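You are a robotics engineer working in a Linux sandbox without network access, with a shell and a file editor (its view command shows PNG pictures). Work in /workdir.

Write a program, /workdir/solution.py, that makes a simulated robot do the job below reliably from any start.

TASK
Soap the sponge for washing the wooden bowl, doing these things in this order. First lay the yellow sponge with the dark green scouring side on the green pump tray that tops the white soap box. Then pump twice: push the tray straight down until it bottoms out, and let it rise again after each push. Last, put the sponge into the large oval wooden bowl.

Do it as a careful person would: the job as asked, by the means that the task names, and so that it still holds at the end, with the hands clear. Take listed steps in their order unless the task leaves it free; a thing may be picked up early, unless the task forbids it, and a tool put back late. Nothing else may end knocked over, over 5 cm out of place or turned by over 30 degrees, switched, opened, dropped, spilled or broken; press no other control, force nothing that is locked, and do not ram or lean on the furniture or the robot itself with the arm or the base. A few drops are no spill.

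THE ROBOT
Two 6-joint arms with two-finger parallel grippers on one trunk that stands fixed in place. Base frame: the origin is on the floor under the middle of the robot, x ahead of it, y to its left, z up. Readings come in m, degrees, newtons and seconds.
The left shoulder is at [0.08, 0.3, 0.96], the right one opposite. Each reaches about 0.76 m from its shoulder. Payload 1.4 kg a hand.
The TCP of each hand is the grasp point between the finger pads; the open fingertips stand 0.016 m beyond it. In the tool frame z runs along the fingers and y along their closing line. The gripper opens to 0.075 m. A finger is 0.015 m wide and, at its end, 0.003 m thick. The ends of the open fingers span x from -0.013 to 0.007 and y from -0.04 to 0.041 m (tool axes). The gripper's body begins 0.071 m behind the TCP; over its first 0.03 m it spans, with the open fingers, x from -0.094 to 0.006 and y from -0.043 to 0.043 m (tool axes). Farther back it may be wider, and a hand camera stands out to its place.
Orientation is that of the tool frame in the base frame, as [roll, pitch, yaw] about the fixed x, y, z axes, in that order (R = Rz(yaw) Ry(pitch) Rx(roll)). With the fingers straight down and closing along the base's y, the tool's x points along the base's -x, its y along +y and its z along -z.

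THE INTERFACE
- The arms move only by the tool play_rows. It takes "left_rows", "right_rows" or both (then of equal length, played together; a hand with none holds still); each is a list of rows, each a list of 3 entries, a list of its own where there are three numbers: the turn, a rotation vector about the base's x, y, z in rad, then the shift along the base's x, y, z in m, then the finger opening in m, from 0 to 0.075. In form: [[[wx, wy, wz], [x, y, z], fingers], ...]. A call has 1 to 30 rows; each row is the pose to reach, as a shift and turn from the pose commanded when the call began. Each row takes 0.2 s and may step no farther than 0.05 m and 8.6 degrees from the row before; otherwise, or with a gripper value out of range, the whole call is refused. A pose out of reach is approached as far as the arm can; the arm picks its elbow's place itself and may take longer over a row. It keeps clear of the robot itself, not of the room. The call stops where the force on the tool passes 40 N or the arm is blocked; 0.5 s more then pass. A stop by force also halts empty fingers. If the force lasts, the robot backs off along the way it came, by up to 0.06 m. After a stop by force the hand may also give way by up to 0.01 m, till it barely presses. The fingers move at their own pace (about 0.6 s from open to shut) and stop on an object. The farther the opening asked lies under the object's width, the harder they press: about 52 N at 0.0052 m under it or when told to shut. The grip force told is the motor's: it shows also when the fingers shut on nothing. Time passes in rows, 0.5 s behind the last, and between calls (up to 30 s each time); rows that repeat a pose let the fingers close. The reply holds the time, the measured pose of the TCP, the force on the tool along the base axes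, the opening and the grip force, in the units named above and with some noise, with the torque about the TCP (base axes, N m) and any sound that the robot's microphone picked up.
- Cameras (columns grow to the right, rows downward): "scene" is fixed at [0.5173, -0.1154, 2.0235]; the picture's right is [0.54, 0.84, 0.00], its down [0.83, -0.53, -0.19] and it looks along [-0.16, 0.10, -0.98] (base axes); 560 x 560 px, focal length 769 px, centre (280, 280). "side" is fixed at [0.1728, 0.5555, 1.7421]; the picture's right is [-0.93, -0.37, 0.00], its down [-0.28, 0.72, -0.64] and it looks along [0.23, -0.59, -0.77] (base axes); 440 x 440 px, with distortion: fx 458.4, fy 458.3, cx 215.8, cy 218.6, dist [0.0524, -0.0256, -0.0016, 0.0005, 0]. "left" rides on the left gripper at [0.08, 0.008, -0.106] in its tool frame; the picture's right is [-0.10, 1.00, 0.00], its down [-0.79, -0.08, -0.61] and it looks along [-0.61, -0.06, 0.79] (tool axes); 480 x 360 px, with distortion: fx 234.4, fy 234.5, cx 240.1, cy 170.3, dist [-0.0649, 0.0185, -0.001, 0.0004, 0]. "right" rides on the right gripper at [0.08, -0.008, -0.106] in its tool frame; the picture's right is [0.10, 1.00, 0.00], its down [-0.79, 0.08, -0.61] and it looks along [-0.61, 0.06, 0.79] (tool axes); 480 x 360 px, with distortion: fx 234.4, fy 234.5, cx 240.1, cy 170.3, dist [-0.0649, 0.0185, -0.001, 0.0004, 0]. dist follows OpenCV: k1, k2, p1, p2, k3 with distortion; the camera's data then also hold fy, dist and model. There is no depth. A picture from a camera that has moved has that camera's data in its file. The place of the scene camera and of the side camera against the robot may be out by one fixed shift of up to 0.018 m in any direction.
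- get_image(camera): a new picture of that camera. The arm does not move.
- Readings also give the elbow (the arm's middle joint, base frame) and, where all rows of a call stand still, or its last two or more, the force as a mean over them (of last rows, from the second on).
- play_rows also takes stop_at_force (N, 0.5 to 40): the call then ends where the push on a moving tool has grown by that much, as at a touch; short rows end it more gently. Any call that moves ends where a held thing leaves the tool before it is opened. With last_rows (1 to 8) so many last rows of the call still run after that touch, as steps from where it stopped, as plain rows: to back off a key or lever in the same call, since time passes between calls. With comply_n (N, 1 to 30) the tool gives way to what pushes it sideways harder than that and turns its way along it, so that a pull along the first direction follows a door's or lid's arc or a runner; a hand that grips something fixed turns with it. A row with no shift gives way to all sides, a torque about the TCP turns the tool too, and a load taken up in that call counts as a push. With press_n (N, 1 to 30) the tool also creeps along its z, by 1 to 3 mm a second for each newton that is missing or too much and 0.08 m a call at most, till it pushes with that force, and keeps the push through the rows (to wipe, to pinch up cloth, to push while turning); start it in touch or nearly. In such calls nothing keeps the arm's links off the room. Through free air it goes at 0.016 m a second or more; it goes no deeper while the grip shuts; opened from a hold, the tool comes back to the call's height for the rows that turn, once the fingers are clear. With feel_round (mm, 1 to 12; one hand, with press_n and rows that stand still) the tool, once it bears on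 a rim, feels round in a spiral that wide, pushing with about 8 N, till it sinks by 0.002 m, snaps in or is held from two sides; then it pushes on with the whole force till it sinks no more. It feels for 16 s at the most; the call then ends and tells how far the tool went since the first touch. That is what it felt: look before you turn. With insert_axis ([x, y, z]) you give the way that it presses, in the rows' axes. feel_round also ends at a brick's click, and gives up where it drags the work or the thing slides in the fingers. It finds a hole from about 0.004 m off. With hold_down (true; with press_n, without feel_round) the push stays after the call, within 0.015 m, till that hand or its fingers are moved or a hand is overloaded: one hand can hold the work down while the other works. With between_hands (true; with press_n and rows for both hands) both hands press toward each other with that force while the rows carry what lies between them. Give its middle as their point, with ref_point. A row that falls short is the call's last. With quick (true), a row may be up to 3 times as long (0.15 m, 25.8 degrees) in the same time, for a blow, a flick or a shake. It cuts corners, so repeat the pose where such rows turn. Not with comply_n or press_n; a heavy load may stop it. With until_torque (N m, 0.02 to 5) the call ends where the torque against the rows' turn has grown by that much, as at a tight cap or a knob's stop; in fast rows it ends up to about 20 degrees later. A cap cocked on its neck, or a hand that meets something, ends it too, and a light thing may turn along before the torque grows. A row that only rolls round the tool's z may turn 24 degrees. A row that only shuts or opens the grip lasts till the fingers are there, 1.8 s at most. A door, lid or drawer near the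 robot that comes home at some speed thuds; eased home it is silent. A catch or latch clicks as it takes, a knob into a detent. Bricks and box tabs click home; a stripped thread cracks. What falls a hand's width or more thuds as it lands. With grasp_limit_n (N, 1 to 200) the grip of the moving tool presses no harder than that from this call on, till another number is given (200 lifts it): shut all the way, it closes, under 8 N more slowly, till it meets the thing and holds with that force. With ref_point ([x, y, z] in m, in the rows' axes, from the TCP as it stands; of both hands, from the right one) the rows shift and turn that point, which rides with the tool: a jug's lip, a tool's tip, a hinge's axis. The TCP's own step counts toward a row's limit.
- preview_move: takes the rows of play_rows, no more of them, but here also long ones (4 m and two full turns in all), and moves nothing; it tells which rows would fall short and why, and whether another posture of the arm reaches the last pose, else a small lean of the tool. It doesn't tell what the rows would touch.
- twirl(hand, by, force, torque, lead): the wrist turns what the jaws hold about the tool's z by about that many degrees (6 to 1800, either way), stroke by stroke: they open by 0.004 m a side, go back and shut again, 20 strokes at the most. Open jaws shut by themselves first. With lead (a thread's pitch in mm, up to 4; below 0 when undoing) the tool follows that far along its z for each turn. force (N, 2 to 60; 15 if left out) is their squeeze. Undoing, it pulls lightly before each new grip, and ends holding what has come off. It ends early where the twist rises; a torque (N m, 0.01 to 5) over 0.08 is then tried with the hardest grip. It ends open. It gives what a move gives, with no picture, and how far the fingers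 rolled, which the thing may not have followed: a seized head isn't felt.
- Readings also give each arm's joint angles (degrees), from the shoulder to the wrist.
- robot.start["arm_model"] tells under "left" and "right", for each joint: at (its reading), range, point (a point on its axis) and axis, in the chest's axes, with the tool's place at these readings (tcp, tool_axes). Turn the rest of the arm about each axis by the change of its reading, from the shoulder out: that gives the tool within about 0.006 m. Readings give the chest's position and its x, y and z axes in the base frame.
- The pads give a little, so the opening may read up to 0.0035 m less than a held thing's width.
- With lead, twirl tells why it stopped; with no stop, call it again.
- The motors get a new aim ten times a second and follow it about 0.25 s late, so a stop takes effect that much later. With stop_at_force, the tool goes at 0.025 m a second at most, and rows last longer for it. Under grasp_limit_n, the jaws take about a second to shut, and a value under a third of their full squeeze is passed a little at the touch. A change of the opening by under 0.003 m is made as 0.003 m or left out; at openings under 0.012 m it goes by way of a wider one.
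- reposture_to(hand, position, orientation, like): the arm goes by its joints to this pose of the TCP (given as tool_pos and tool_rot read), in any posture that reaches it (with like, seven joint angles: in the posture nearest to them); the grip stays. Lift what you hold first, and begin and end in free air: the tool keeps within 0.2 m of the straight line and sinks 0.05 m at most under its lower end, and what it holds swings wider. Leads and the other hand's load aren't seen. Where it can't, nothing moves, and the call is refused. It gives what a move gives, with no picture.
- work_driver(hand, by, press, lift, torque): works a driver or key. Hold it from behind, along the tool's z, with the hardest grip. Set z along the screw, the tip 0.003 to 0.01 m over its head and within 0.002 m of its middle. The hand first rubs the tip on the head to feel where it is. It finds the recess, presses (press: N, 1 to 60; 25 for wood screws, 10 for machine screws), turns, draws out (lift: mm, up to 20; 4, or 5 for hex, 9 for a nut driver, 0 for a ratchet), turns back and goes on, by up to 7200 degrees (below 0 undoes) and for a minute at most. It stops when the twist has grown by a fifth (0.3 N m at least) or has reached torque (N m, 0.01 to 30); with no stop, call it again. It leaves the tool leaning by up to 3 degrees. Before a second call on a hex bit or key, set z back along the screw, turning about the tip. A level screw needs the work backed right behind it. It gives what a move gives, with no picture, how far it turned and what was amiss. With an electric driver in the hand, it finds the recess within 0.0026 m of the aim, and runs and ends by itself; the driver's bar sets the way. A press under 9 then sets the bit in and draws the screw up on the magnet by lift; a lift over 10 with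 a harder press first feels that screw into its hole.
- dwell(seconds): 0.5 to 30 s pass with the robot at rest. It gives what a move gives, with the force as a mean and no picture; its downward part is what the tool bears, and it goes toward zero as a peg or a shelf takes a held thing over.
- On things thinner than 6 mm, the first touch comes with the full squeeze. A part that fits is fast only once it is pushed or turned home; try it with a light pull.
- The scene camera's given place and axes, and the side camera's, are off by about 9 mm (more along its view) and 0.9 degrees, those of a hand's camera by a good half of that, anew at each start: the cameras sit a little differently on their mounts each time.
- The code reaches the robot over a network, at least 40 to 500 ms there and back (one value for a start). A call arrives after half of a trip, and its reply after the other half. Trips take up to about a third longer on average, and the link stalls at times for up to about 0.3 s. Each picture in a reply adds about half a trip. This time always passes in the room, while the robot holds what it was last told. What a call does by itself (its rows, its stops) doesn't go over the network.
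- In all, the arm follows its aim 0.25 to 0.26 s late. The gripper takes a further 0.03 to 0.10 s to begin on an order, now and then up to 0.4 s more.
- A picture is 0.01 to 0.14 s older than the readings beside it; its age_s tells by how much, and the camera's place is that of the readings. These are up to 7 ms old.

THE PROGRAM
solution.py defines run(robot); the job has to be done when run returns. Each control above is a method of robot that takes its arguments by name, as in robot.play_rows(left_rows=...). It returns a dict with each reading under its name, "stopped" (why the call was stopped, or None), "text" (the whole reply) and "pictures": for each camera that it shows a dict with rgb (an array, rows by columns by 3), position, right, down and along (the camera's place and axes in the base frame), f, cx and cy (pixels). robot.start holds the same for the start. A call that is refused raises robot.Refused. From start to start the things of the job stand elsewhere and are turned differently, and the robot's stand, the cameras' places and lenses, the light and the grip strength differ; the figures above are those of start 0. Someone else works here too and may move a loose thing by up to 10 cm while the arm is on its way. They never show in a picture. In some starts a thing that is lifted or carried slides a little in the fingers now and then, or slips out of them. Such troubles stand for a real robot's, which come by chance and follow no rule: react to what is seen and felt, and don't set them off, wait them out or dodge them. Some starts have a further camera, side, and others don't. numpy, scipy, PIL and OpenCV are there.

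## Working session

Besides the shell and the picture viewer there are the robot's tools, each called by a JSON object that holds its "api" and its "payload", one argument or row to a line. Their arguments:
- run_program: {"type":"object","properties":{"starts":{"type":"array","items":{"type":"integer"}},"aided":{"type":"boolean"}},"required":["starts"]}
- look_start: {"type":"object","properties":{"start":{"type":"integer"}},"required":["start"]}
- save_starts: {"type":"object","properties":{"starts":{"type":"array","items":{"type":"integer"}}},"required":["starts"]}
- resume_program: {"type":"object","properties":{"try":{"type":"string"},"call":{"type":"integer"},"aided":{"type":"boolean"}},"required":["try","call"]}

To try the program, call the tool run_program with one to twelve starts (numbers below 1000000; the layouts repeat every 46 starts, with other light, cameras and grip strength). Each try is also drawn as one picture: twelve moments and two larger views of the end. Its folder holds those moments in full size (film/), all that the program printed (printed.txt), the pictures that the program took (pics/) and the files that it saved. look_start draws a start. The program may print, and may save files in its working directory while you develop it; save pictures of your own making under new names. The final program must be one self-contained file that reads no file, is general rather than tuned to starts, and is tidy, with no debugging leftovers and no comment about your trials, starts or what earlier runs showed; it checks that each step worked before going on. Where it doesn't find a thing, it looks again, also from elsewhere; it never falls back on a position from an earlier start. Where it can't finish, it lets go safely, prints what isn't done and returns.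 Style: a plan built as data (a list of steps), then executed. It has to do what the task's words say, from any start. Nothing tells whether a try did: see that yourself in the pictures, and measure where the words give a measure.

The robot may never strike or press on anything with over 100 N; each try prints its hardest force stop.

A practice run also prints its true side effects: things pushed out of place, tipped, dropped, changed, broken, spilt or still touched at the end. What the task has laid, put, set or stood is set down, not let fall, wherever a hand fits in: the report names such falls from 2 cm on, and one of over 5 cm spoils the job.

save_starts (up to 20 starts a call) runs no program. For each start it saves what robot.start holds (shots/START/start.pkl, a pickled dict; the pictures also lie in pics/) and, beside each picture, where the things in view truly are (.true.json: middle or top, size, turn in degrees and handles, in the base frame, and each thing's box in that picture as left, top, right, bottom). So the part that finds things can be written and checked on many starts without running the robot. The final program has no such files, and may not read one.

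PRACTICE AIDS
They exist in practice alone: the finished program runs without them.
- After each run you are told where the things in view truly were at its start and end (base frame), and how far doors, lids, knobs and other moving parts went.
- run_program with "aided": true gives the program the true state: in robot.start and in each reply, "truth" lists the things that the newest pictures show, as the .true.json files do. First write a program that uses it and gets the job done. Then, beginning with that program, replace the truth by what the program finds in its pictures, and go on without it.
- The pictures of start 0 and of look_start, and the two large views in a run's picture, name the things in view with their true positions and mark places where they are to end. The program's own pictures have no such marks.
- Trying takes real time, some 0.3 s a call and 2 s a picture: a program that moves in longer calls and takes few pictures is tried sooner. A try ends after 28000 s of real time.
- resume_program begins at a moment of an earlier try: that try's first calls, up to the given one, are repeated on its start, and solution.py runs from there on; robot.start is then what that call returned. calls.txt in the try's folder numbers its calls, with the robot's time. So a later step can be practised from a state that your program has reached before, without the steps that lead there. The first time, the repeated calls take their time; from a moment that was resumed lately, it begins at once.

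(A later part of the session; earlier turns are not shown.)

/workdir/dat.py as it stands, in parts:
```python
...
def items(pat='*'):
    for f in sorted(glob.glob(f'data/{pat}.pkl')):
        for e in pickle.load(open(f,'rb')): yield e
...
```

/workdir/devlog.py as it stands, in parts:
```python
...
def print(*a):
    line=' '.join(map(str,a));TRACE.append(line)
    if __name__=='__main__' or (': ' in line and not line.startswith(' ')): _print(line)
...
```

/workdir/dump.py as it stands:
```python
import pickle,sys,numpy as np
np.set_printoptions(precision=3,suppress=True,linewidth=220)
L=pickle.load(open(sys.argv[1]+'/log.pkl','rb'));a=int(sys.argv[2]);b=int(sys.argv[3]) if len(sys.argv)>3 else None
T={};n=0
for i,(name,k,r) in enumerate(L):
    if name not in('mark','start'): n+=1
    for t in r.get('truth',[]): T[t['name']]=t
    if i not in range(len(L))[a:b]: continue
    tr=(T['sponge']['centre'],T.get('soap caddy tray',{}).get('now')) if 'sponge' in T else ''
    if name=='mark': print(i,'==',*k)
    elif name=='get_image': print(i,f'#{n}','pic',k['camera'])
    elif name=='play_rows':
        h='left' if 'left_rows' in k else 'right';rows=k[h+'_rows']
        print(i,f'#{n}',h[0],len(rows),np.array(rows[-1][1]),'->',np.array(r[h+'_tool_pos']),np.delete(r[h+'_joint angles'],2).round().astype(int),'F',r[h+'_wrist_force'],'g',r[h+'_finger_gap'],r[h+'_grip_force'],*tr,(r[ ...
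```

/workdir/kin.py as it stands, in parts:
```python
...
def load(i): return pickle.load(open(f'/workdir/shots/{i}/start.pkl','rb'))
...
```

{"api": "run_program", "payload": {
  "starts": [80,81,83,88,89,90,91,92,93,94,95,96],
  "aided": true
}}

```text
start 80: the program ran to its end; ended at 350 s after 210 calls; force stops 0; side effects: none; picture: runs/034_start80/film.png
truly, at the start (base frame, m): sponge middle [0.37, -0.115, 0.926]; washing-up soap caddy middle [0.511, 0.079, 0.93], turned -116.0 degrees; soap caddy tray middle [0.511, 0.079, 0.954], slid to -0.0 (shut 0.0, open 0.008); wooden dough bowl middle [0.754, -0.207, 0.962], turned 5.0 degrees; linen top drawer middle [0.553, -0.156, 0.755], slid to 0.0 (shut 0.0, open 0.43); sink cupboard right door middle [0.359, 0.301, 0.512], turned to 0.0 degrees (shut 0.0, open 105.0); terracotta bowl middle [0.858, 0.06, 0.953], turned -90.0 degrees
truly, at the end (base frame, m): sponge middle [0.669, -0.203, 0.957]; washing-up soap caddy middle [0.511, 0.079, 0.93], turned -116.0 degrees; soap caddy tray middle [0.511, 0.079, 0.954], slid to -0.0 (shut 0.0, open 0.008); wooden dough bowl middle [0.748, -0.205, 0.962], turned 9.0 degrees
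truly, parts that move: soap caddy tray slides from 0 (shut) to 8 (open) mm: -0 at the start, -0 to 8 on the way, -0 at the end; linen top drawer slides from 0 (shut) to 430 (open) mm: 0 at the start, 0 to 0 on the way, 0 at the end; sink cupboard right door turns from 0 (shut) to 105 (open) degrees: 0 at the start, 0 to 0 on the way, 0 at the end; kitchen tap lever turns from 0 (shut) to 48 (open) degrees: -0 at the start, -0 to -0 on the way, -0 at the end; splashback socket switch turns from -7 (shut) to 7 (open) degrees: -7 at the start, -7 to -7 on the way, -7 at the end; second splashback socket switch turns from -7 (shut) to 7 (open) degrees: 7 at the start, 7 to 7 on the way, 7 at the end
Done: the sponge is soaped and lies in the bowl.
tray peaks [8.0, 2.6, 8.0, 2.9]

start 81: the program ran to its end; ended at 321 s after 139 calls; force stops 0; side effects: none; picture: runs/034_start81/film.png
truly, at the start (base frame, m): sponge middle [0.435, -0.066, 0.926]; washing-up soap caddy middle [0.545, -0.033, 0.93], turned -93.0 degrees; soap caddy tray middle [0.545, -0.033, 0.954], slid to -0.0 (shut 0.0, open 0.008); wooden dough bowl middle [0.742, -0.262, 0.962], turned -179.0 degrees; linen top drawer middle [0.603, -0.156, 0.755], slid to 0.0 (shut 0.0, open 0.43); sink cupboard right door middle [0.409, 0.301, 0.512], turned to 0.0 degrees (shut 0.0, open 105.0)
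truly, at the end (base frame, m): sponge middle [0.547, -0.036, 0.973]; washing-up soap caddy middle [0.545, -0.033, 0.93], turned -93.0 degrees; soap caddy tray middle [0.545, -0.033, 0.954], slid to -0.0 (shut 0.0, open 0.008); wooden dough bowl middle [0.742, -0.262, 0.962], turned -179.0 degrees
truly, parts that move: soap caddy tray slides from 0 (shut) to 8 (open) mm: -0 at the start, -0 to 8 on the way, -0 at the end; linen top drawer slides from 0 (shut) to 430 (open) mm: 0 at the start, 0 to 0 on the way, 0 at the end; sink cupboard right door turns from 0 (shut) to 105 (open) degrees: 0 at the start, 0 to 0 on the way, 0 at the end
put the sponge into the bowl: the sponge is not to be seen where it was
put the sponge into the bowl: the sponge lies out of reach
put the sponge into the bowl: the sponge lies out of reach
put the sponge into the bowl: the sponge lies out of reach
put the sponge into the bowl: the sponge lies out of reach
put the sponge into the bowl: the sponge lies out of reach
put the sponge into the bowl: the sponge lies out of reach
put the sponge into the bowl: the sponge lies out of reach
Not done: put the sponge into the bowl; take the hands clear
tray peaks [8.0, 8.0]

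start 83: the program ran to its end; ended at 246 s after 150 calls; force stops 0; side effects: none; picture: runs/034_start83/film.png
truly, at the start (base frame, m): sponge middle [0.363, 0.15, 0.926]; washing-up soap caddy middle [0.525, 0.213, 0.93], turned -156.0 degrees; soap caddy tray middle [0.525, 0.213, 0.954], slid to -0.0 (shut 0.0, open 0.008); wooden dough bowl middle [0.701, -0.078, 0.962], turned -126.0 degrees; fridge door middle [0.369, -0.567, 1.456], turned to 0.0 degrees (shut 0.0, open 105.0)
truly, at the end (base frame, m): sponge middle [0.501, -0.009, 0.926]; washing-up soap caddy middle [0.525, 0.213, 0.93], turned -156.0 degrees; soap caddy tray middle [0.525, 0.213, 0.954], slid to -0.0 (shut 0.0, open 0.008); wooden dough bowl middle [0.701, -0.078, 0.962], turned -126.0 degrees
truly, parts that move: soap caddy tray slides from 0 (shut) to 8 (open) mm: -0 at the start, -0 to 8 on the way, -0 at the end; fridge door turns from 0 (shut) to 105 (open) degrees: 0 at the start, 0 to 0 on the way, 0 at the end; linen top drawer slides from 0 (shut) to 430 (open) mm: 0 at the start, 0 to 0 on the way, 0 at the end; splashback socket switch turns from -7 (shut) to 7 (open) degrees: -7 at the start, -7 to -7 on the way, -7 at the end; kitchen tap lever turns from 0 (shut) to 48 (open) degrees: -0 at the start, -0 to -0 on the way, -0 at the end; second splashback socket switch turns from -7 (shut) to 7 (open) degrees: 7 at the start, 7 to 7 on the way, 7 at the end; linen middle drawer slides from 0 (shut) to 430 (open) mm: 0 at the start, 0 to 0 on the way, 0 at the end
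put the sponge into the bowl: the right arm was stopped: stopped in row 2 (right hand): the arm was blocked (forearm on something outside); the commanded pose is now the measured one
put the sponge into the bowl: no clear way for the right arm
put the sponge into the bowl: no clear way for the right arm
put the sponge into the bowl: no clear way for the right arm
put the sponge into the bowl: no clear way for the right arm
put the sponge into the bowl: no clear way for the right arm
put the sponge into the bowl: no clear way for the right arm
put the sponge into the bowl: no clear way for the right arm
Not done: put the sponge into the bowl; take the hands clear
tray peaks [8.0, 8.0, 2.2]

start 88: the program ran to its end; ended at 202 s after 117 calls; force stops 0; side effects: none; picture: runs/034_start88/film.png
truly, at the start (base frame, m): sponge middle [0.398, -0.109, 0.926]; washing-up soap caddy middle [0.51, 0.087, 0.93], turned -178.0 degrees; soap caddy tray middle [0.51, 0.087, 0.954], slid to -0.0 (shut 0.0, open 0.008); wooden dough bowl middle [0.709, -0.185, 0.962], turned 167.0 degrees; linen top drawer middle [0.553, -0.156, 0.755], slid to 0.0 (shut 0.0, open 0.43)
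truly, at the end (base frame, m): sponge middle [0.651, -0.183, 0.946]; washing-up soap caddy middle [0.51, 0.087, 0.93], turned -178.0 degrees; soap caddy tray middle [0.51, 0.087, 0.954], slid to -0.0 (shut 0.0, open 0.008); wooden dough bowl middle [0.709, -0.185, 0.962], turned 167.0 degrees
truly, parts that move: soap caddy tray slides from 0 (shut) to 8 (open) mm: -0 at the start, -0 to 8 on the way, -0 at the end; linen top drawer slides from 0 (shut) to 430 (open) mm: 0 at the start, 0 to 0 on the way, 0 at the end; linen middle drawer slides from 0 (shut) to 430 (open) mm: 0 at the start, 0 to 0 on the way, 0 at the end; kitchen tap lever turns from 0 (shut) to 48 (open) degrees: -0 at the start, -0 to -0 on the way, -0 at the end; second splashback socket switch turns from -7 (shut) to 7 (open) degrees: 7 at the start, 7 to 7 on the way, 7 at the end; splashback socket switch turns from -7 (shut) to 7 (open) degrees: -7 at the start, -7 to -7 on the way, -7 at the end
Done: the sponge is soaped and lies in the bowl.
tray peaks [8.0, 8.0, 1.7]

start 89: the program ran to its end; ended at 215 s after 124 calls; force stops 0; side effects: none; picture: runs/034_start89/film.png
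truly, at the start (base frame, m): sponge middle [0.451, -0.048, 0.926]; washing-up soap caddy middle [0.528, 0.143, 0.93], turned -138.0 degrees; soap caddy tray middle [0.528, 0.143, 0.954], slid to -0.0 (shut 0.0, open 0.008); wooden dough bowl middle [0.567, -0.275, 0.962], turned 165.0 degrees
truly, at the end (base frame, m): sponge middle [0.507, -0.269, 0.947]; washing-up soap caddy middle [0.528, 0.143, 0.93], turned -138.0 degrees; soap caddy tray middle [0.528, 0.143, 0.954], slid to -0.0 (shut 0.0, open 0.008); wooden dough bowl middle [0.567, -0.275, 0.962], turned 165.0 degrees
truly, parts that move: soap caddy tray slides from 0 (shut) to 8 (open) mm: -0 at the start, -0 to 8 on the way, -0 at the end; linen top drawer slides from 0 (shut) to 430 (open) mm: 0 at the start, 0 to 0 on the way, 0 at the end; linen middle drawer slides from 0 (shut) to 430 (open) mm: 0 at the start, 0 to 0 on the way, 0 at the end; kitchen tap lever turns from 0 (shut) to 48 (open) degrees: -0 at the start, -0 to -0 on the way, -0 at the end
Done: the sponge is soaped and lies in the bowl.
tray peaks [8.0, 8.0]

start 90: the program ran to its end; ended at 199 s after 112 calls; force stops 0; side effects: none; picture: runs/034_start90/film.png
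truly, at the start (base frame, m): sponge middle [0.4, -0.074, 0.926]; washing-up soap caddy middle [0.475, 0.052, 0.93], turned -172.0 degrees; soap caddy tray middle [0.475, 0.052, 0.954], slid to -0.0 (shut 0.0, open 0.008); wooden dough bowl middle [0.786, -0.313, 0.962], turned -154.0 degrees; linen top drawer middle [0.553, -0.156, 0.755], slid to 0.0 (shut 0.0, open 0.43); sink cupboard right door middle [0.359, 0.301, 0.512], turned to 0.0 degrees (shut 0.0, open 105.0); terracotta bowl middle [0.866, 0.06, 0.953], turned -90.0 degrees
truly, at the end (base frame, m): sponge middle [0.747, -0.334, 0.969]; washing-up soap caddy middle [0.475, 0.052, 0.93], turned -172.0 degrees; soap caddy tray middle [0.475, 0.052, 0.954], slid to -0.0 (shut 0.0, open 0.008); wooden dough bowl middle [0.786, -0.313, 0.962], turned -154.0 degrees
truly, parts that move: soap caddy tray slides from 0 (shut) to 8 (open) mm: -0 at the start, -0 to 8 on the way, -0 at the end; linen top drawer slides from 0 (shut) to 430 (open) mm: 0 at the start, 0 to 0 on the way, 0 at the end; sink cupboard right door turns from 0 (shut) to 105 (open) degrees: 0 at the start, 0 to 0 on the way, 0 at the end; kitchen tap lever turns from 0 (shut) to 48 (open) degrees: -0 at the start, -0 to -0 on the way, -0 at the end; second splashback socket switch turns from -7 (shut) to 7 (open) degrees: 7 at the start, 7 to 7 on the way, 7 at the end; splashback socket switch turns from -7 (shut) to 7 (open) degrees: -7 at the start, -7 to -7 on the way, -7 at the end
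Done: the sponge is soaped and lies in the bowl.
tray peaks [8.0, 8.0, 1.7]

start 91: the program ran to its end; ended at 245 s after 155 calls; force stops 0; side effects: none; picture: runs/034_start91/film.png
truly, at the start (base frame, m): sponge middle [0.44, 0.007, 0.926]; washing-up soap caddy middle [0.588, 0.029, 0.93], turned -91.0 degrees; soap caddy tray middle [0.588, 0.029, 0.954], slid to -0.0 (shut 0.0, open 0.008); wooden dough bowl middle [0.746, -0.283, 0.962], turned -89.0 degrees; linen top drawer middle [0.603, -0.206, 0.755], slid to 0.0 (shut 0.0, open 0.43); sink cupboard right door middle [0.409, 0.251, 0.512], turned to 0.0 degrees (shut 0.0, open 105.0)
truly, at the end (base frame, m): sponge middle [0.706, -0.279, 0.969]; washing-up soap caddy middle [0.588, 0.029, 0.93], turned -91.0 degrees; soap caddy tray middle [0.588, 0.029, 0.954], slid to -0.0 (shut 0.0, open 0.008); wooden dough bowl middle [0.746, -0.283, 0.962], turned -89.0 degrees
truly, parts that move: soap caddy tray slides from 0 (shut) to 8 (open) mm: -0 at the start, -0 to 8 on the way, -0 at the end; linen top drawer slides from 0 (shut) to 430 (open) mm: 0 at the start, 0 to 0 on the way, 0 at the end; sink cupboard right door turns from 0 (shut) to 105 (open) degrees: 0 at the start, 0 to 0 on the way, 0 at the end; kitchen tap lever turns from 0 (shut) to 48 (open) degrees: -0 at the start, -0 to -0 on the way, -0 at the end; splashback socket switch turns from -7 (shut) to 7 (open) degrees: -7 at the start, -7 to -7 on the way, -7 at the end; second splashback socket switch turns from -7 (shut) to 7 (open) degrees: 7 at the start, 7 to 7 on the way, 7 at the end
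Done: the sponge is soaped and lies in the bowl.
tray peaks [8.0, 8.0, 2.2]

start 92: the program ran to its end; ended at 202 s after 112 calls; force stops 0; side effects: none; picture: runs/034_start92/film.png
truly, at the start (base frame, m): sponge middle [0.41, -0.054, 0.926]; washing-up soap caddy middle [0.418, 0.106, 0.93], turned -104.0 degrees; soap caddy tray middle [0.418, 0.106, 0.954], slid to -0.0 (shut 0.0, open 0.008); wooden dough bowl middle [0.746, -0.178, 0.962], turned -3.0 degrees; linen top drawer middle [0.603, -0.106, 0.755], slid to 0.0 (shut 0.0, open 0.43); sink cupboard right door middle [0.409, 0.351, 0.512], turned to 0.0 degrees (shut 0.0, open 105.0)
truly, at the end (base frame, m): sponge middle [0.686, -0.143, 0.959]; washing-up soap caddy middle [0.418, 0.106, 0.93], turned -104.0 degrees; soap caddy tray middle [0.418, 0.106, 0.954], slid to -0.0 (shut 0.0, open 0.008); wooden dough bowl middle [0.743, -0.176, 0.962], turned -1.0 degrees
truly, parts that move: soap caddy tray slides from 0 (shut) to 8 (open) mm: -0 at the start, -0 to 8 on the way, -0 at the end; linen top drawer slides from 0 (shut) to 430 (open) mm: 0 at the start, 0 to 0 on the way, 0 at the end; sink cupboard right door turns from 0 (shut) to 105 (open) degrees: 0 at the start, 0 to 0 on the way, 0 at the end; second splashback socket switch turns from -7 (shut) to 7 (open) degrees: 7 at the start, 7 to 7 on the way, 7 at the end; splashback socket switch turns from -7 (shut) to 7 (open) degrees: -7 at the start, -7 to -7 on the way, -7 at the end
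Done: the sponge is soaped and lies in the bowl.
tray peaks [8.0, 8.0, 2.2, 2.3]

start 93: the program ran to its end; ended at 256 s after 159 calls; force stops 0; side effects: none; picture: runs/034_start93/film.png
truly, at the start (base frame, m): sponge middle [0.461, -0.047, 0.926]; washing-up soap caddy middle [0.544, 0.152, 0.93], turned -24.0 degrees; soap caddy tray middle [0.544, 0.152, 0.954], slid to -0.0 (shut 0.0, open 0.008); wooden dough bowl middle [0.753, -0.177, 0.962], turned 167.0 degrees; linen top drawer middle [0.603, -0.106, 0.755], slid to 0.0 (shut 0.0, open 0.43); sink cupboard right door middle [0.409, 0.351, 0.512], turned to 0.0 degrees (shut 0.0, open 105.0)
truly, at the end (base frame, m): sponge middle [0.697, -0.173, 0.969]; washing-up soap caddy middle [0.544, 0.152, 0.93], turned -24.0 degrees; soap caddy tray middle [0.544, 0.152, 0.954], slid to -0.0 (shut 0.0, open 0.008); wooden dough bowl middle [0.753, -0.177, 0.962], turned 167.0 degrees
truly, parts that move: soap caddy tray slides from 0 (shut) to 8 (open) mm: -0 at the start, -0 to 8 on the way, -0 at the end; linen top drawer slides from 0 (shut) to 430 (open) mm: 0 at the start, 0 to 0 on the way, 0 at the end; sink cupboard right door turns from 0 (shut) to 105 (open) degrees: 0 at the start, 0 to 0 on the way, 0 at the end; kitchen tap lever turns from 0 (shut) to 48 (open) degrees: -0 at the start, -0 to -0 on the way, -0 at the end; second splashback socket switch turns from -7 (shut) to 7 (open) degrees: 7 at the start, 7 to 7 on the way, 7 at the end; splashback socket switch turns from -7 (shut) to 7 (open) degrees: -7 at the start, -7 to -7 on the way, -7 at the end
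Done: the sponge is soaped and lies in the bowl.
tray peaks [8.0, 8.0]

start 94: the program ran to its end; ended at 356 s after 166 calls; force stops 0; side effects: none; picture: runs/034_start94/film.png
truly, at the start (base frame, m): sponge middle [0.618, 0.129, 0.926]; washing-up soap caddy middle [0.448, 0.197, 0.93], turned 37.0 degrees; soap caddy tray middle [0.448, 0.197, 0.954], slid to -0.0 (shut 0.0, open 0.008); wooden dough bowl middle [0.772, -0.201, 0.962], turned 173.0 degrees; sink cupboard right door middle [0.409, 0.401, 0.512], turned to 0.0 degrees (shut 0.0, open 105.0); linen top drawer middle [0.603, -0.056, 0.755], slid to 0.0 (shut 0.0, open 0.43)
truly, at the end (base frame, m): sponge middle [0.712, -0.19, 0.969]; washing-up soap caddy middle [0.448, 0.197, 0.93], turned 37.0 degrees; soap caddy tray middle [0.448, 0.197, 0.954], slid to -0.0 (shut 0.0, open 0.008); wooden dough bowl middle [0.772, -0.201, 0.962], turned 173.0 degrees
truly, parts that move: soap caddy tray slides from 0 (shut) to 8 (open) mm: -0 at the start, -0 to 8 on the way, -0 at the end; sink cupboard right door turns from 0 (shut) to 105 (open) degrees: 0 at the start, 0 to 0 on the way, 0 at the end; linen top drawer slides from 0 (shut) to 430 (open) mm: 0 at the start, 0 to 0 on the way, 0 at the end; second splashback socket switch turns from -7 (shut) to 7 (open) degrees: 7 at the start, 7 to 7 on the way, 7 at the end; kitchen tap lever turns from 0 (shut) to 48 (open) degrees: -0 at the start, -0 to -0 on the way, -0 at the end; linen middle drawer slides from 0 (shut) to 430 (open) mm: 0 at the start, 0 to 0 on the way, 0 at the end; splashback socket switch turns from -7 (shut) to 7 (open) degrees: -7 at the start, -7 to -7 on the way, -7 at the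 end
Done: the sponge is soaped and lies in the bowl.
tray peaks [8.0, 8.0, 2.5]

start 95: the program ran to its end; ended at 303 s after 169 calls; force stops 0; side effects: none; picture: runs/034_start95/film.png
truly, at the start (base frame, m): sponge middle [0.574, -0.012, 0.926]; washing-up soap caddy middle [0.534, 0.143, 0.93], turned -161.0 degrees; soap caddy tray middle [0.534, 0.143, 0.954], slid to -0.0 (shut 0.0, open 0.008); wooden dough bowl middle [0.645, -0.238, 0.962], turned -7.0 degrees; linen top drawer middle [0.603, -0.106, 0.755], slid to 0.0 (shut 0.0, open 0.43); sink cupboard right door middle [0.409, 0.351, 0.512], turned to 0.0 degrees (shut 0.0, open 105.0)
truly, at the end (base frame, m): sponge middle [0.593, -0.241, 0.945]; washing-up soap caddy middle [0.534, 0.143, 0.93], turned -161.0 degrees; soap caddy tray middle [0.534, 0.143, 0.954], slid to -0.0 (shut 0.0, open 0.008); wooden dough bowl middle [0.645, -0.238, 0.962], turned -7.0 degrees
truly, parts that move: soap caddy tray slides from 0 (shut) to 8 (open) mm: -0 at the start, -0 to 8 on the way, -0 at the end; linen top drawer slides from 0 (shut) to 430 (open) mm: 0 at the start, 0 to 0 on the way, 0 at the end; sink cupboard right door turns from 0 (shut) to 105 (open) degrees: 0 at the start, 0 to 0 on the way, 0 at the end; splashback socket switch turns from -7 (shut) to 7 (open) degrees: -7 at the start, -7 to -7 on the way, -7 at the end; linen middle drawer slides from 0 (shut) to 430 (open) mm: 0 at the start, 0 to 0 on the way, 0 at the end; kitchen tap lever turns from 0 (shut) to 48 (open) degrees: -0 at the start, -0 to -0 on the way, -0 at the end
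Done: the sponge is soaped and lies in the bowl.
tray peaks [8.0, 8.0, 7.7]

start 96: the program ran to its end; ended at 203 s after 118 calls; force stops 0; side effects: none; picture: runs/034_start96/film.png
truly, at the start (base frame, m): sponge middle [0.437, -0.071, 0.926]; washing-up soap caddy middle [0.476, 0.116, 0.932], turned 30.0 degrees; soap caddy tray middle [0.476, 0.115, 0.956], slid to -0.0 (shut 0.0, open 0.008); wooden dough bowl middle [0.672, -0.157, 0.962], turned 87.0 degrees; linen top drawer middle [0.553, -0.156, 0.755], slid to 0.0 (shut 0.0, open 0.43)
truly, at the end (base frame, m): sponge middle [0.655, -0.179, 0.943]; washing-up soap caddy middle [0.476, 0.115, 0.932], turned 30.0 degrees; soap caddy tray middle [0.476, 0.115, 0.956], slid to -0.0 (shut 0.0, open 0.008); wooden dough bowl middle [0.672, -0.157, 0.962], turned 87.0 degrees
truly, parts that move: soap caddy tray slides from 0 (shut) to 8 (open) mm: -0 at the start, -0 to 8 on the way, -0 at the end; linen top drawer slides from 0 (shut) to 430 (open) mm: 0 at the start, 0 to 0 on the way, 0 at the end; linen middle drawer slides from 0 (shut) to 430 (open) mm: 0 at the start, 0 to 0 on the way, 0 at the end; kitchen tap lever turns from 0 (shut) to 48 (open) degrees: -0 at the start, -0 to -0 on the way, -0 at the end; second splashback socket switch turns from -7 (shut) to 7 (open) degrees: 7 at the start, 7 to 7 on the way, 7 at the end; splashback socket switch turns from -7 (shut) to 7 (open) degrees: -7 at the start, -7 to -7 on the way, -7 at the end
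Done: the sponge is soaped and lies in the bowl.
tray peaks [8.0, 8.0, 2.2]
```

```bash
cd /workdir; sed -n '/pump the second/,$p' runs/034_start81/trace.txt | head -40; echo ------; sed -n '/pump the second/,$p' runs/034_start83/trace.txt | head -60
```

```text
== 77 #62 pump the second time
  79 saw sponge 0.84 d[ 5 13  2] 3° mis z22 [-2 -1  0] S
  push right tilt 35: 19.4 mm 7.3 N 0.008
  push right tilt 35: 22.0 mm 7.0 N 0.008
  push right tilt 35: 23.9 mm 7.3 N 0.008
  push right tilt 35: 26.1 mm 7.3 N 0.008
  push right tilt 35: 28.1 mm 9.3 N 0.008
  92 saw sponge 0.83 d[ 6 12  1] 3° mis z20 [ 0 -1  1] S
== 94 #76 put the sponge into the bowl
fetch right 12.5 60.0 -0.026 relay right 24.3
  97 saw sponge 0.87 d[4 1 0] 2° mis z14 [-1 -6  0] S
  off [ 0.  1. 27.] 5.0
  101 saw NONE  S
put the sponge into the bowl: the sponge is not to be seen where it was
  108 saw box 0.69/0.49/0.23/0.22 d[-1  4  9] 0° bowl 0.84/0.64/0.62/0.62 d[ 1  6 -2] 1° sponge 0.68/0.75/0.64/0.60 d[-2  3 -4] -0° S
fetch left inf 61.0 0.026 relay left inf
sweep inf left [-0.042 -0.043 -0.   ] 9.99999999999983
put the sponge into the bowl: the sponge lies out of reach
  117 saw box 0.69/0.49/0.24 d[ 2  4 12] -0° bowl 0.62/0.80/0.68/0.64 d[ 5  7 -2] 1° sponge 0.62/0.72/0.66/0.49 d[ 2  4 -6] -0° S
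fetch left inf 61.0 0.026 relay left inf
sweep inf left [-0.042 -0.043 -0.   ] 9.999999999999975
put the sponge into the bowl: the sponge lies out of reach
  126 saw box 0.69/0.48/0.24 d[ 2  4 12] -1° bowl 0.83/0.71/0.65/0.61 d[ 5  6 -3] 1° sponge 0.63/0.76/0.62/0.50 d[ 2  3 -6] -0° S
fetch left inf 61.0 0.026 relay left inf
sweep inf left [-0.042 -0.043 -0.   ] 9.99999999999994
put the sponge into the bowl: the sponge lies out of reach
  135 saw box 0.69/0.49/0.24 d[ 2  3 12] -1° bowl 0.83/0.69/0.65/0.62 d[ 5  5 -2] 1° sponge 0.64/0.72/0.62/0.60 d[ 2  3 -6] -0° S
fetch left inf 61.0 0.026 relay left inf
sweep inf left [-0.042 -0.043 -0.   ] 10.000000000000012
put the sponge into the bowl: the sponge lies out of reach
  144 saw box 0.69/0.49/0.24/0.22 d[ 0  3 10] -0° bowl 0.83/0.70/0.65/0.62 d[ 1  5 -2] 1° sponge 0.68/0.65/0.65/0.63 d[-1  2 -5] -0° S
fetch left inf 61.0 0.026 relay left inf
sweep inf left [-0.042 -0.043 -0.   ] 10.00000000000005
put the sponge into the bowl: the sponge lies out of reach
  153 saw box 0.69/0.49/0.24/0.22 d[-1  4  9] 0° bowl 0.84/0.69/0.64/0.62 d[ 0  5 -2] 1° sponge 0.44/0.76/0.68/0.65 d[-2  2 -4] -0° S
fetch left inf 61.0 0.026 relay left inf
sweep inf left [-0.042 -0.043 -0.   ] 9.99999999999994
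put the sponge into the bowl: the sponge lies out of reach
  162 saw box 0.69/0.49/0.23 d[ 2  3 12] -0° bowl 0.61/0.83/0.70/0.64 d[ 5  5 -2] 1° sponge 0.62/0.74/0.62/0.56 d[ 2  2 -6] -0° S
fetch left inf 61.0 0.026 relay left inf
------
== 69 #54 pump the second time
  71 saw sponge 0.91 d[4 2 1] 4° mis z16 [-2  1  0] S
  push left tilt 25: 22.0 mm 4.7 N 0.008
  push left tilt 25: 24.8 mm 5.6 N 0.008
  push left tilt 25: 28.6 mm 4.9 N 0.008
  push left tilt 25: 32.0 mm 6.4 N 0.008
  82 saw sponge 0.93 d[6 1 1] 4° mis z14 [-2  0  0] S
== 84 #66 put the sponge into the bowl
fetch left 26.8 40.0 0.026 relay left 14.7
  87 saw sponge 1.00 d[ 2 -3  0] 4° mis z12 [-2 -2  0] S
  off [ 3.  2. 26.] 3.0
  92 saw sponge 1.00 d[ 0 -6  1] 4° mis z12 [-2 -3  0] S
  off [5. 2. 1.] 0.0
  95 glance sponge 0.76 [1 1 0]
  lateral -0.4
  98 before g0.0 off [1.1 1.1 1.6] [0.537 0.218 0.973]
  99 before g5.5 off [1.4 1.1 0.9] [0.538 0.216 0.972]
  101 gripped l g8.0 32mm true-believed [ 2  5 -4] top 19 at [0.538 0.217 0.984]
  103 lifted l g8.2 32mm true-believed [ 1  5 -3] top 20 at [0.537 0.217 1.016]
seat 11 0.0 7.3
  106 release l g8.4 32mm true-believed [10  9 -8] top 20 at [ 0.389 -0.183  0.929]
  108 glance sponge 0.97 [1 1 3]
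  leg 0: out -1 side -0.8
  leg 8: out -2 side 1.0
  112 glance sponge 0.97 [2 2 3]
  leg 16: out 8 side 0.5
  leg 24: out 27 side -0.2
  leg 33: out 36 side -1.2
  leg 45: out 44 side 1.2
  leg 60: out 63 side -0.0
  caught 0
  120 saw sponge 1.00 d[-9 -8  1] 3° mis z17 [-3  0  0] S
fetch right 7.3 40.0 -0.0 relay right 14.3
  125 saw sponge 1.00 d[-3 -3 -1] 1° mis z5 [-1  2 -1] S
  off [ 6.  7. 22.] 4.0
  130 saw sponge 1.00 d[-4 -1 -1] 1° mis z5 [ 0  1 -1] S
  off [2. 1. 2.] 1.0
  134 glance sponge 0.97 [ 1  0 -2]
  lateral -0.5
  138 before g0.0 off [ 0.7  0.4 -0.8] [ 0.39  -0.184  0.926]
  139 before g5.6 off [ 0.4 -0.1 -1.7] [ 0.39  -0.185  0.926]
  141 gripped r g9.4 32mm true-believed [ 4  0 -4] top 20 at [ 0.388 -0.186  0.929]
  143 lifted r g9.0 31mm true-believed [ 4 -1 -5] top 20 at [ 0.387 -0.187  0.953]
  145 vantage r g8.7 31mm true-believed [ 5  3 -1] top 27 at [ 0.465 -0.193  1.123]
  148 saw bowl 0.75/0.75/0.57 d[-1 -1  0] -1° mis z6 [-2  2  0] S
bowl [6.2] drop 8 [18. 56. 33. 47.  1. 16.] [ 0.647 -0.101  0.956] [0.084 0.213 0.973]
  152 saw bowl 0.49/0.48 d[-4  3  1] -3° S
  158 saw bowl 0.62/0.55 d[-3  2  1] -2° S
put the sponge into the bowl: the right arm was stopped: stopped in row 2 (right hand): the arm was blocked (forearm on something outside); the commanded pose is now the measured one
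put the sponge into the bowl: no clear way for the right arm
put the sponge into the bowl: no clear way for the right arm
put the sponge into the bowl: no clear way for the right arm
put the sponge into the bowl: no clear way for the right arm
put the sponge into the bowl: no clear way for the right arm
put the sponge into the bowl: no clear way for the right arm
put the sponge into the bowl: no clear way for the right arm
seat 216 0.0 1.9
  165 release r g8.8 31mm true-believed [ 3  3 -4] top 21 at [ 0.502 -0.007  0.933]
  167 glance sponge 0.98 [ 0 -2 -4]
  leg 0: out 0 side 1.0
```

```bash
cd /workdir && sed -n '/pump the second/,$p' runs/034_start95/trace.txt | head -70; cat show.py | head -30
```

```text
== 94 #77 pump the second time
  96 saw sponge 0.97 d[ 2 -4  1] -3° mis z17 [-1  0  0] S
  push left tilt 30: 23.2 mm 8.4 N 0.008
  push left tilt 30: 26.5 mm 8.8 N 0.008
  106 saw sponge 0.97 d[ 0 -5  1] -3° mis z17 [-2 -1  0] S
== 108 #88 put the sponge into the bowl
fetch right 5.0 60.0 -0.013 relay left 9.0
  111 saw sponge 1.00 d[-5 -3  0] -3° mis z12 [1 1 0] S
  off [11.  0. 25.] 2.0
  115 saw sponge 0.89 d[-7 -2  0] -2° mis z11 [1 1 1] S
  off [3. 2. 1.] 1.0
  118 glance sponge 0.00 [ 5  1 -1]
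  122 saw sponge 0.88 d[-9 -1  0] -2° mis z11 [2 1 0] S
  off [1. 2. 1.] 0.0
  126 glance sponge 0.00 [ 5  0 -2]
  132 saw sponge 0.93 d[-8 -1  0] -2° mis z11 [1 1 0] S
  off [2. 0. 6.] 1.0
  136 glance sponge 0.00 [ 5  0 -2]
  141 saw sponge 0.92 d[-9 -1  0] -2° mis z11 [1 1 0] S
  off [1. 2. 2.] 0.0
  146 glance sponge 0.00 [ 6  0 -2]
  151 saw sponge 0.90 d[-10  -1   0] -2° mis z12 [1 1 0] S
  off [1. 2. 1.] 0.0
  156 glance sponge 0.00 [10  0 -2]
  166 before g0.0 off [-0.2  0.1  1.3] [0.556 0.144 0.974]
  167 before g3.8 off [-1.7  0.   3.2] [0.557 0.147 0.969]
  169 before g3.4 off [-2.3 -2.3 15.4] [0.559 0.146 0.974]
  170 gripped r g5.5 23mm true-believed [ 21  -4 -12] top 26 at [0.56  0.147 0.975]
  172 lifted r g4.3 23mm true-believed [ 22  -1 -14] top 26 at [0.558 0.147 1.004]
  175 vantage r g4.3 23mm true-believed [  9   0 -14] top 42 at [ 0.469 -0.202  1.077]
  178 saw bowl 0.80/0.48/0.39 d[ 2 -6 -1] -1° mis z2 [ 3 -1 -2] S
bowl [0.7] drop 5 [  3.  41.  54.  59. -13. -22.] [ 0.58  -0.246  0.956] [-0.545 -0.013  0.838]
  183 saw bowl 0.79/0.46 d[12  1  0] -3° S
  187 saw bowl 0.63/0.40 d[12  1  0] -3° S
  193 saw bowl 0.61/0.38 d[12  1  0] -3° S
  195 release r g3.9 23mm true-believed [ 11  -7 -13] top 32 at [ 0.592 -0.249  0.948]
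  left [-0.018 -0.01   0.067] 0.0328 0.1
  in bowl right 84.7
== 204 #168 take the hands clear
Done: the sponge is soaped and lies in the bowl.
import pickle,sys,numpy as np,cv2
# show.py ncols run:idx,idx ...   (idx of a get_image; draws the fit that follows it)
n=int(sys.argv[1]);ims=[];H=300
for a in sys.argv[2:]:
    d,ix=a.split(':');L=pickle.load(open(f'runs/{d}/log.pkl','rb'))
    for i in map(int,ix.split(',')):
        while L[i][0]!='get_image': i+=1
        c=L[i][1]['camera'];im=np.array(L[i][2]['pictures'][c]['rgb'],np.uint8)[:,:,::-1].copy()
        j=i
        while j<len(L) and L[j][0]=='get_image': j+=1
        if j<len(L) and L[j][0]=='saw':
            for th,g in L[j][1].items():
                if th=='mis': continue
                for cam,m,p in g:
                    if cam==c: cv2.polylines(im,[p.round().astype(np.int32)],True,(255,0,255),1)
        im=cv2.resize(im,(int(im.shape[1]*H/im.shape[0]),H),interpolation=cv2.INTER_AREA);cv2.putText(im,f'{d} {i}',(3,H-6),0,0.5,(255,0,255),1);ims.append(im)
rows=[np.hstack(ims[k:k+n]) for k in range(0,len(ims),n)];W=max(r.shape[1] for r in rows)
cv2.imwrite('view/a.png',np.vstack([np.pad(r,((0,0),(0,W-r.shape[1]),(0,0))) for r in rows]))
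```

```bash
cd /workdir && python show.py 3 034_start81:97,101,106 034_start95:151,156,170 && python dump.py runs/034_start81 94 104; python dump.py runs/034_start83 144 170;  python dump.py runs/034_start95 150 172
```

```text
94 == put the sponge into the bowl
95 #90 r 22 [-0.    -0.036 -0.017] -> [ 0.544 -0.08   1.058] [ 12  37  52  55  38 -49] F [6.7, -0.7, 3.6] g 0.0749 0.2 [0.547, -0.036, 0.973] -0.0 
96 #91 r 3 [-0.002  0.003 -0.012] -> [ 0.542 -0.076  1.046] [ 13  37  54  54  38 -49] F [1.7, 0.5, 1.1] g 0.0749 0.1 [0.547, -0.036, 0.973] -0.0 
97 #92 pic right
99 #94 r 4 [-0.001  0.    -0.027] -> [ 0.542 -0.076  1.011] [ 13  32  70  38  40 -48] F [7.6, 1.3, -0.2] g 0.0749 0.1 [0.547, -0.036, 0.973] -0.0 
100 #95 r 2 [-0.001 -0.     0.008] -> [ 0.541 -0.077  1.017] [ 13  31  72  36  40 -48] F [6.1, 0.3, -0.7] g 0.0749 0.1 [0.547, -0.036, 0.973] -0.0 
101 #96 pic right
103 #98 r 19 [-0.302 -0.133  0.176] -> [ 0.24  -0.209  1.199] [ 33 -22  72  88  99   4] F [1.2, -0.5, 3.2] g 0.0749 0.0 [0.547, -0.036, 0.973] -0.0 
144 #139 r 12 [ 0.078 -0.01   0.163] -> [ 0.46  -0.196  1.13 ] [ 22   3  79  50 110   9] F [-3.2, -0.2, -3.8] g 0.0313 8.7 [0.465, -0.193, 1.123] -0.0 
145 #140 pic right
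146 #141 pic right
147 #142 pic scene
148 #143 pic side
150 #145 r 26 [ 0.187  0.14  -0.073] -> [ 0.646 -0.057  1.065] [23 47 38 37 97 25] F [-11.0, -3.2, -3.7] g 0.0313 8.5 [0.652, -0.05, 1.06] -0.0 
151 #146 pic scene
152 #147 pic side
154 #149 r 28 [-0.012 -0.053 -0.076] -> [ 0.635 -0.1    0.998] [18 52 34 49 91 16] F [-8.3, -0.2, -0.6] g 0.0313 9.3 [0.639, -0.093, 0.99] -0.0 
155 #150 r 3 [-0.001 -0.01  -0.01 ] -> [ 0.634 -0.101  0.994] [18 52 36 48 91 16] F [-0.6, 3.1, 2.8] g 0.0313 9.0 [0.638, -0.093, 0.987] -0.0 
156 #151 r 3 [ 0.    -0.009 -0.006] -> [ 0.633 -0.103  0.993] [18 52 36 48 91 15] F [-9.9, 2.4, 0.2] g 0.0313 8.7 [0.637, -0.094, 0.986] -0.0 
157 #152 pic scene
158 #153 pic side
160 #155 r 6 [ 0.013 -0.    -0.029] -> [ 0.641 -0.101  1.003] [18 54 31 50 91 15] F [-17.7, 0.0, 3.0] g 0.0313 9.0 [0.645, -0.092, 0.998] -0.0 
161 #156 r 7 [ 0.005 -0.002 -0.038] -> [ 0.651 -0.097  1.01 ] [18 56 26 50 91 15] F [-22.7, -1.4, 8.1] g 0.0313 9.2 [0.654, -0.087, 1.009] -0.0 
162 #157 r 8 [-0.004 -0.006 -0.046] -> [ 0.649 -0.092  1.018] [19 56 26 50 91 15] F [1.9, 1.1, 1.4] g 0.0313 8.5 [0.654, -0.084, 1.011] -0.0 stopped in row 2 (right hand): the arm was blocked (forearm on somethi
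163 #158 r 30 [-0.162  0.081 -0.051] -> [ 0.489 -0.015  0.966] [ 39  36  64  49 115  31] F [1.0, 2.1, 1.8] g 0.0313 8.6 [0.492, -0.01, 0.954] -0.0 
164 #159 r 5 [ 0.01   0.003 -0.023] -> [ 0.498 -0.012  0.945] [ 38  39  64  47 114  32] F [-0.9, -0.4, 1.7] g 0.0313 8.8 [0.502, -0.007, 0.933] -0.0 
165 #160 pic right
166 #161 r 5 [0. 0. 0.] -> [ 0.499 -0.012  0.941] [ 38  39  64  47 114  32] F [-3.0, -1.7, -0.3] g 0.0747 0.0 [0.501, -0.009, 0.926] -0.0 
167 #162 pic right
169 #164 r 1 [ 0.    -0.001  0.   ] -> [ 0.499 -0.012  0.941] [ 38  39  64  47 114  32] F [-0.7, -0.3, 0.2] g 0.0747 0.0 [0.501, -0.009, 0.926] -0.0 
150 #145 r 1 [0.    0.001 0.003] -> [0.51  0.137 1.018] [ 50  46  48  30 118  20] F [5.8, 6.6, 1.6] g 0.0749 0.0 [0.548, 0.148, 0.973] -0.0 
151 #146 pic right
153 #148 r 3 [ 0.007  0.004 -0.015] -> [0.514 0.141 1.018] [ 50  47  48  28 118  20] F [-4.3, -5.4, -1.9] g 0.0749 0.2 [0.548, 0.148, 0.973] -0.0 
154 #149 r 4 [ 0.003  0.    -0.015] -> [0.518 0.144 1.007] [ 50  48  48  27 117  19] F [-5.2, -5.9, -1.4] g 0.0749 0.1 [0.548, 0.148, 0.973] -0.0 
155 #150 r 2 [-0.001 -0.003 -0.004] -> [0.517 0.143 1.002] [ 50  48  48  28 117  19] F [2.3, 3.8, 3.1] g 0.0749 0.0 [0.553, 0.146, 0.973] 0.001 
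156 #151 pic right
158 #153 r 3 [-0.007 -0.004  0.015] -> [0.51  0.138 0.997] [ 50  48  49  30 118  20] F [7.6, 9.0, 0.8] g 0.0749 0.1 [0.553, 0.147, 0.973] -0.0 
159 #154 r 4 [-0.001  0.001  0.02 ] -> [0.51  0.137 1.015] [ 50  47  47  31 118  20] F [0.7, 0.4, -2.2] g 0.0749 0.1 [0.553, 0.147, 0.973] -0.0 
160 #155 r 1 [-0.001  0.002  0.002] -> [0.511 0.137 1.02 ] [ 50  46  48  30 118  20] F [7.9, 9.2, 3.2] g 0.0749 0.1 [0.553, 0.147, 0.973] -0.0 
161 #156 r 1 [-0.001  0.002 -0.003] -> [0.51  0.138 1.02 ] [ 50  46  49  29 118  20] F [4.9, 6.2, 1.2] g 0.0749 0.2 [0.553, 0.147, 0.973] -0.0 
162 #157 r 5 [ 0.015  0.005 -0.035] -> [0.522 0.145 1.002] [ 50  49  49  25 117  19] F [-4.9, -5.2, -0.6] g 0.0749 0.0 [0.554, 0.147, 0.972] 0.0016 
163 #158 r 4 [ 0.004 -0.001 -0.017] -> [0.527 0.144 0.991] [ 49  50  49  25 117  19] F [-6.1, -6.4, 0.0] g 0.0749 0.0 [0.556, 0.146, 0.973] 0.0043 
164 #159 r 2 [-0.001 -0.001 -0.006] -> [0.527 0.144 0.989] [ 49  50  48  25 117  19] F [-4.0, -2.9, 2.0] g 0.0749 0.0 [0.556, 0.145, 0.973] 0.0051 
165 #160 r 1 [-0.001 -0.    -0.003] -> [0.526 0.143 0.986] [ 49  50  48  25 117  19] F [-0.3, 1.0, 3.7] g 0.0749 0.0 [0.556, 0.144, 0.974] 0.0055 
166 #161 r 5 [0. 0. 0.] -> [0.527 0.144 0.988] [ 49  51  48  25 117  19] F [-2.2, -1.5, 2.1] g 0.0449 3.8 [0.557, 0.147, 0.969] 0.0077 
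167 #162 r 2 [0.    0.    0.014] -> [0.527 0.143 0.995] [ 49  51  45  29 117  19] F [-7.3, -7.7, -1.5] g 0.0449 3.4 [0.557, 0.146, 0.973] 0.0049 
168 #163 r 5 [0. 0. 0.] -> [0.527 0.146 1.   ] [ 49  51  44  28 117  19] F [-0.2, -0.4, 0.0] g 0.0331 3.4 [0.559, 0.146, 0.974] 0.0042 stopped in row 1 (right hand): the held thing left the tool; the comma
169 #164 r 5 [0. 0. 0.] -> [0.528 0.148 1.002] [ 49  51  44  27 117  19] F [0.2, -0.1, 0.8] g 0.0234 5.5 [0.56, 0.147, 0.975] 0.0031 stopped in row 2 (right hand): the held thing left the tool; the comma
170 #165 pic right
171 #166 r 4 [0.   0.   0.03] -> [0.526 0.145 1.033] [ 49  53  33  37 117  19] F [-5.3, -6.8, -3.1] g 0.023 4.3 [0.558, 0.147, 1.004] -0.0 
```

View /workdir/view/a.png

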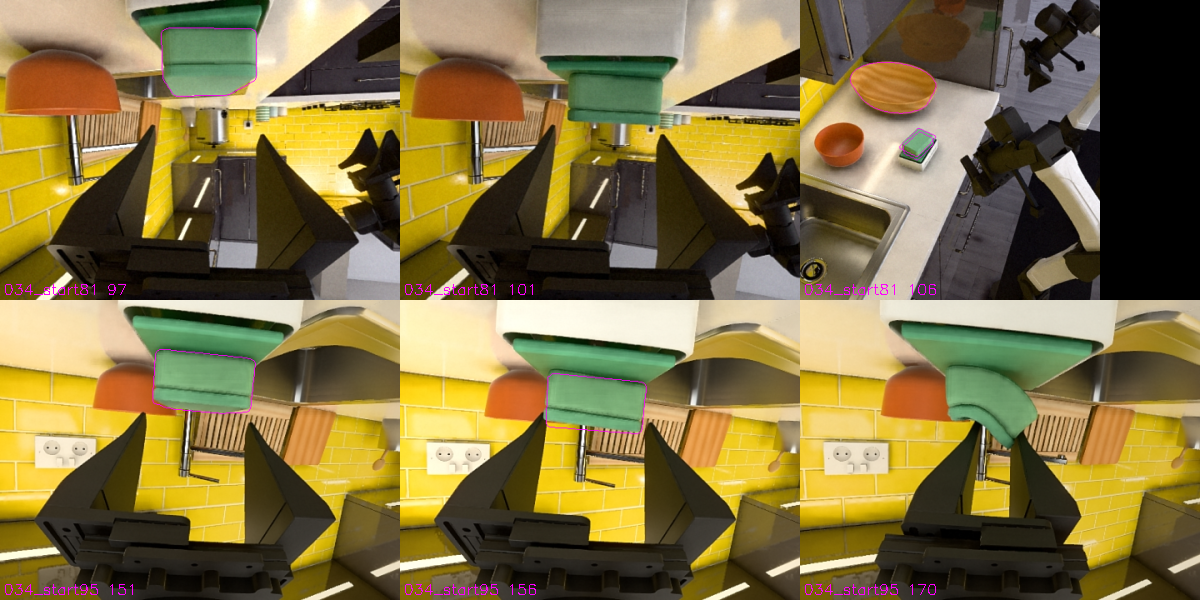

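```bash
cd /workdir && cat > t.py <<'EOF'
import pickle,numpy as np,cv2
L=pickle.load(open('runs/034_start83/log.pkl','rb'))
for t in L[0][2]['truth']: print({k:v for k,v in t.items() if k not in('corners',)} if 'fridge' in t['name'] else t['name'])
print([t for t in L[0][2]['truth'] if 'fridge' in t['name']][0].get('corners'))
for i in (154,156,160,162): print(L[i][2]['right_elbow'],L[i][2]['right_tool_pos'])
a=np.array(L[157][2]['pictures']['scene']['rgb'],np.uint8)[:,:,::-1];b=cv2.resize(np.array(L[158][2]['pictures']['side']['rgb'],np.uint8)[:,:,::-1],(560,560))
L=pickle.load(open('runs/034_start95/log.pkl','rb'))
c=[cv2.resize(np.array(L[i][2]['pictures']['right']['rgb'],np.uint8)[20:220,110:390,::-1],(560,400),interpolation=cv2.INTER_CUBIC) for i in (146,156)]
cv2.imwrite('view/a.png',np.vstack([np.hstack([a,b]),np.hstack(c)]))
EOF
python t.py; python dump.py runs/034_start95 108 150 | cut -c1-150
```

```text
sponge
washing-up soap caddy
soap caddy tray
wooden dough bowl
{'name': 'fridge door', 'centre': [0.369, -0.567, 1.456], 'handles': [[0.316, -0.306, 1.04]], 'moves': 'turns', 'axis': [0.0, 0.0, 1.0], 'pivot': [0.35, -0.869, 0.86], 'now': 0.0, 'shut_open': [0.0, 105.0]}
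None
[0.2759, -0.229, 1.1229] [0.6349, -0.0999, 0.998]
[0.276, -0.2291, 1.124] [0.6332, -0.1028, 0.9928]
[0.2809, -0.2279, 1.116] [0.6412, -0.1008, 1.0027]
[0.285, -0.224, 1.1089] [0.6492, -0.0919, 1.0177]
108 == put the sponge into the bowl
109 #104 l 19 [-0.341  0.158  0.004] -> [0.186 0.296 1.068] [  1 -38 109  86  90   1] F [-0.1, -2.0, 0.2] g 0.0 34.9 [0.548, 0.148, 0.973] -0.0 
110 #105 r 29 [ 0.325  0.431 -0.027] -> [0.504 0.134 1.042] [ 50  45  46  33 119  21] F [-3.9, -4.5, -1.9] g 0.0749 0.1 [0.548, 0.148, 0.973] -0.0 
111 #106 pic right
113 #108 r 4 [ 0.011  0.003 -0.025] -> [0.518 0.136 1.02 ] [ 49  48  44  32 118  19] F [-9.1, -9.1, -4.3] g 0.0749 0.1 [0.548, 0.148, 0.973] -0.0 
114 #109 r 1 [-0.003  0.001 -0.003] -> [0.517 0.137 1.018] [ 50  48  45  32 118  20] F [-1.2, 0.2, 0.2] g 0.0749 0.2 [0.548, 0.148, 0.973] -0.0 
115 #110 pic right
117 #112 r 3 [ 0.003  0.003 -0.016] -> [0.519 0.14  1.001] [ 49  48  48  28 116  19] F [2.1, 3.5, 2.3] g 0.0749 0.1 [0.548, 0.148, 0.973] -0.0 
118 #113 pic right
120 #115 r 3 [-0.006 -0.002  0.015] -> [0.515 0.137 0.997] [ 49  48  49  29 116  19] F [2.5, 3.8, -0.7] g 0.0749 0.1 [0.548, 0.148, 0.973] -0.0 
121 #116 r 4 [-0.002  0.     0.019] -> [0.513 0.137 1.018] [ 50  46  48  30 116  19] F [-2.6, -4.1, -2.4] g 0.0749 0.1 [0.548, 0.148, 0.973] -0.0 
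122 #117 pic right
124 #119 r 3 [ 0.005  0.004 -0.015] -> [0.518 0.14  1.022] [ 49  46  49  27 116  19] F [3.4, 4.2, 2.5] g 0.0749 0.1 [0.548, 0.148, 0.973] -0.0 
125 #120 r 4 [ 0.     0.001 -0.019] -> [0.518 0.141 1.002] [ 49  48  50  26 116  19] F [-5.1, -7.3, -2.3] g 0.0749 0.0 [0.548, 0.148, 0.973] -0.0 
126 #121 pic right
128 #123 r 3 [-0.007 -0.002  0.015] -> [0.513 0.139 1.002] [ 50  48  49  29 116  19] F [-2.2, -4.0, -2.4] g 0.0749 0.0 [0.548, 0.148, 0.973] -0.0 
129 #124 r 4 [-0.002 -0.     0.015] -> [0.511 0.139 1.012] [ 50  47  49  29 117  19] F [3.1, 3.8, -0.3] g 0.0749 0.1 [0.548, 0.148, 0.973] -0.0 
130 #125 r 2 [ 0.    -0.     0.005] -> [0.511 0.138 1.021] [ 50  46  49  29 117  19] F [4.8, 5.9, 2.3] g 0.0749 0.1 [0.548, 0.148, 0.973] -0.0 
131 #126 r 1 [ 0.     0.001 -0.004] -> [0.51  0.137 1.023] [ 50  46  49  30 117  19] F [-3.5, -5.4, -3.6] g 0.0749 0.0 [0.548, 0.148, 0.973] -0.0 
132 #127 pic right
134 #129 r 3 [ 0.009  0.003 -0.02 ] -> [0.517 0.141 1.012] [ 50  48  48  28 117  19] F [-9.0, -10.9, -4.1] g 0.0749 0.1 [0.548, 0.148, 0.973] -0.0 
135 #130 r 2 [ 0.002 -0.001 -0.009] -> [0.519 0.142 1.003] [ 50  49  47  28 118  19] F [-1.0, -1.1, 0.0] g 0.0749 0.0 [0.548, 0.148, 0.973] -0.0 
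136 #131 pic right
138 #133 r 3 [-0.006 -0.004  0.014] -> [0.516 0.139 1.001] [ 50  49  47  29 118  19] F [5.2, 5.6, 0.8] g 0.0749 0.0 [0.548, 0.148, 0.973] -0.0 
139 #134 r 4 [-0.004 -0.001  0.016] -> [0.513 0.137 1.014] [ 50  47  47  31 118  19] F [1.0, 1.0, -1.8] g 0.0749 0.1 [0.548, 0.148, 0.973] -0.0 
140 #135 r 1 [-0.001  0.001  0.002] -> [0.512 0.137 1.015] [ 50  47  47  31 118  20] F [2.1, 0.3, -2.3] g 0.0749 0.2 [0.548, 0.148, 0.973] -0.0 
141 #136 pic right
143 #138 r 2 [ 0.005  0.003 -0.012] -> [0.517 0.14  1.018] [ 50  47  48  28 118  20] F [7.0, 9.4, 3.3] g 0.0749 0.0 [0.548, 0.148, 0.973] -0.0 
144 #139 r 4 [ 0.     0.001 -0.016] -> [0.516 0.141 1.009] [ 50  47  49  27 118  20] F [1.3, 1.4, 1.7] g 0.0749 0.1 [0.548, 0.148, 0.973] -0.0 
145 #140 r 2 [ 0.001 -0.    -0.006] -> [0.517 0.14  1.   ] [ 50  48  49  28 118  19] F [-5.8, -8.1, -2.2] g 0.0749 0.1 [0.548, 0.148, 0.973] -0.0 
146 #141 pic right
148 #143 r 3 [-0.007 -0.002  0.017] -> [0.513 0.139 1.006] [ 50  48  47  30 118  19] F [5.3, 6.6, 1.8] g 0.0749 0.1 [0.548, 0.148, 0.973] -0.0 
149 #144 r 3 [-0.003 -0.001  0.011] -> [0.51  0.138 1.014] [ 50  47  48  31 118  20] F [1.9, 1.6, -1.9] g 0.0749 0.1 [0.548, 0.148, 0.973] -0.0 
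```

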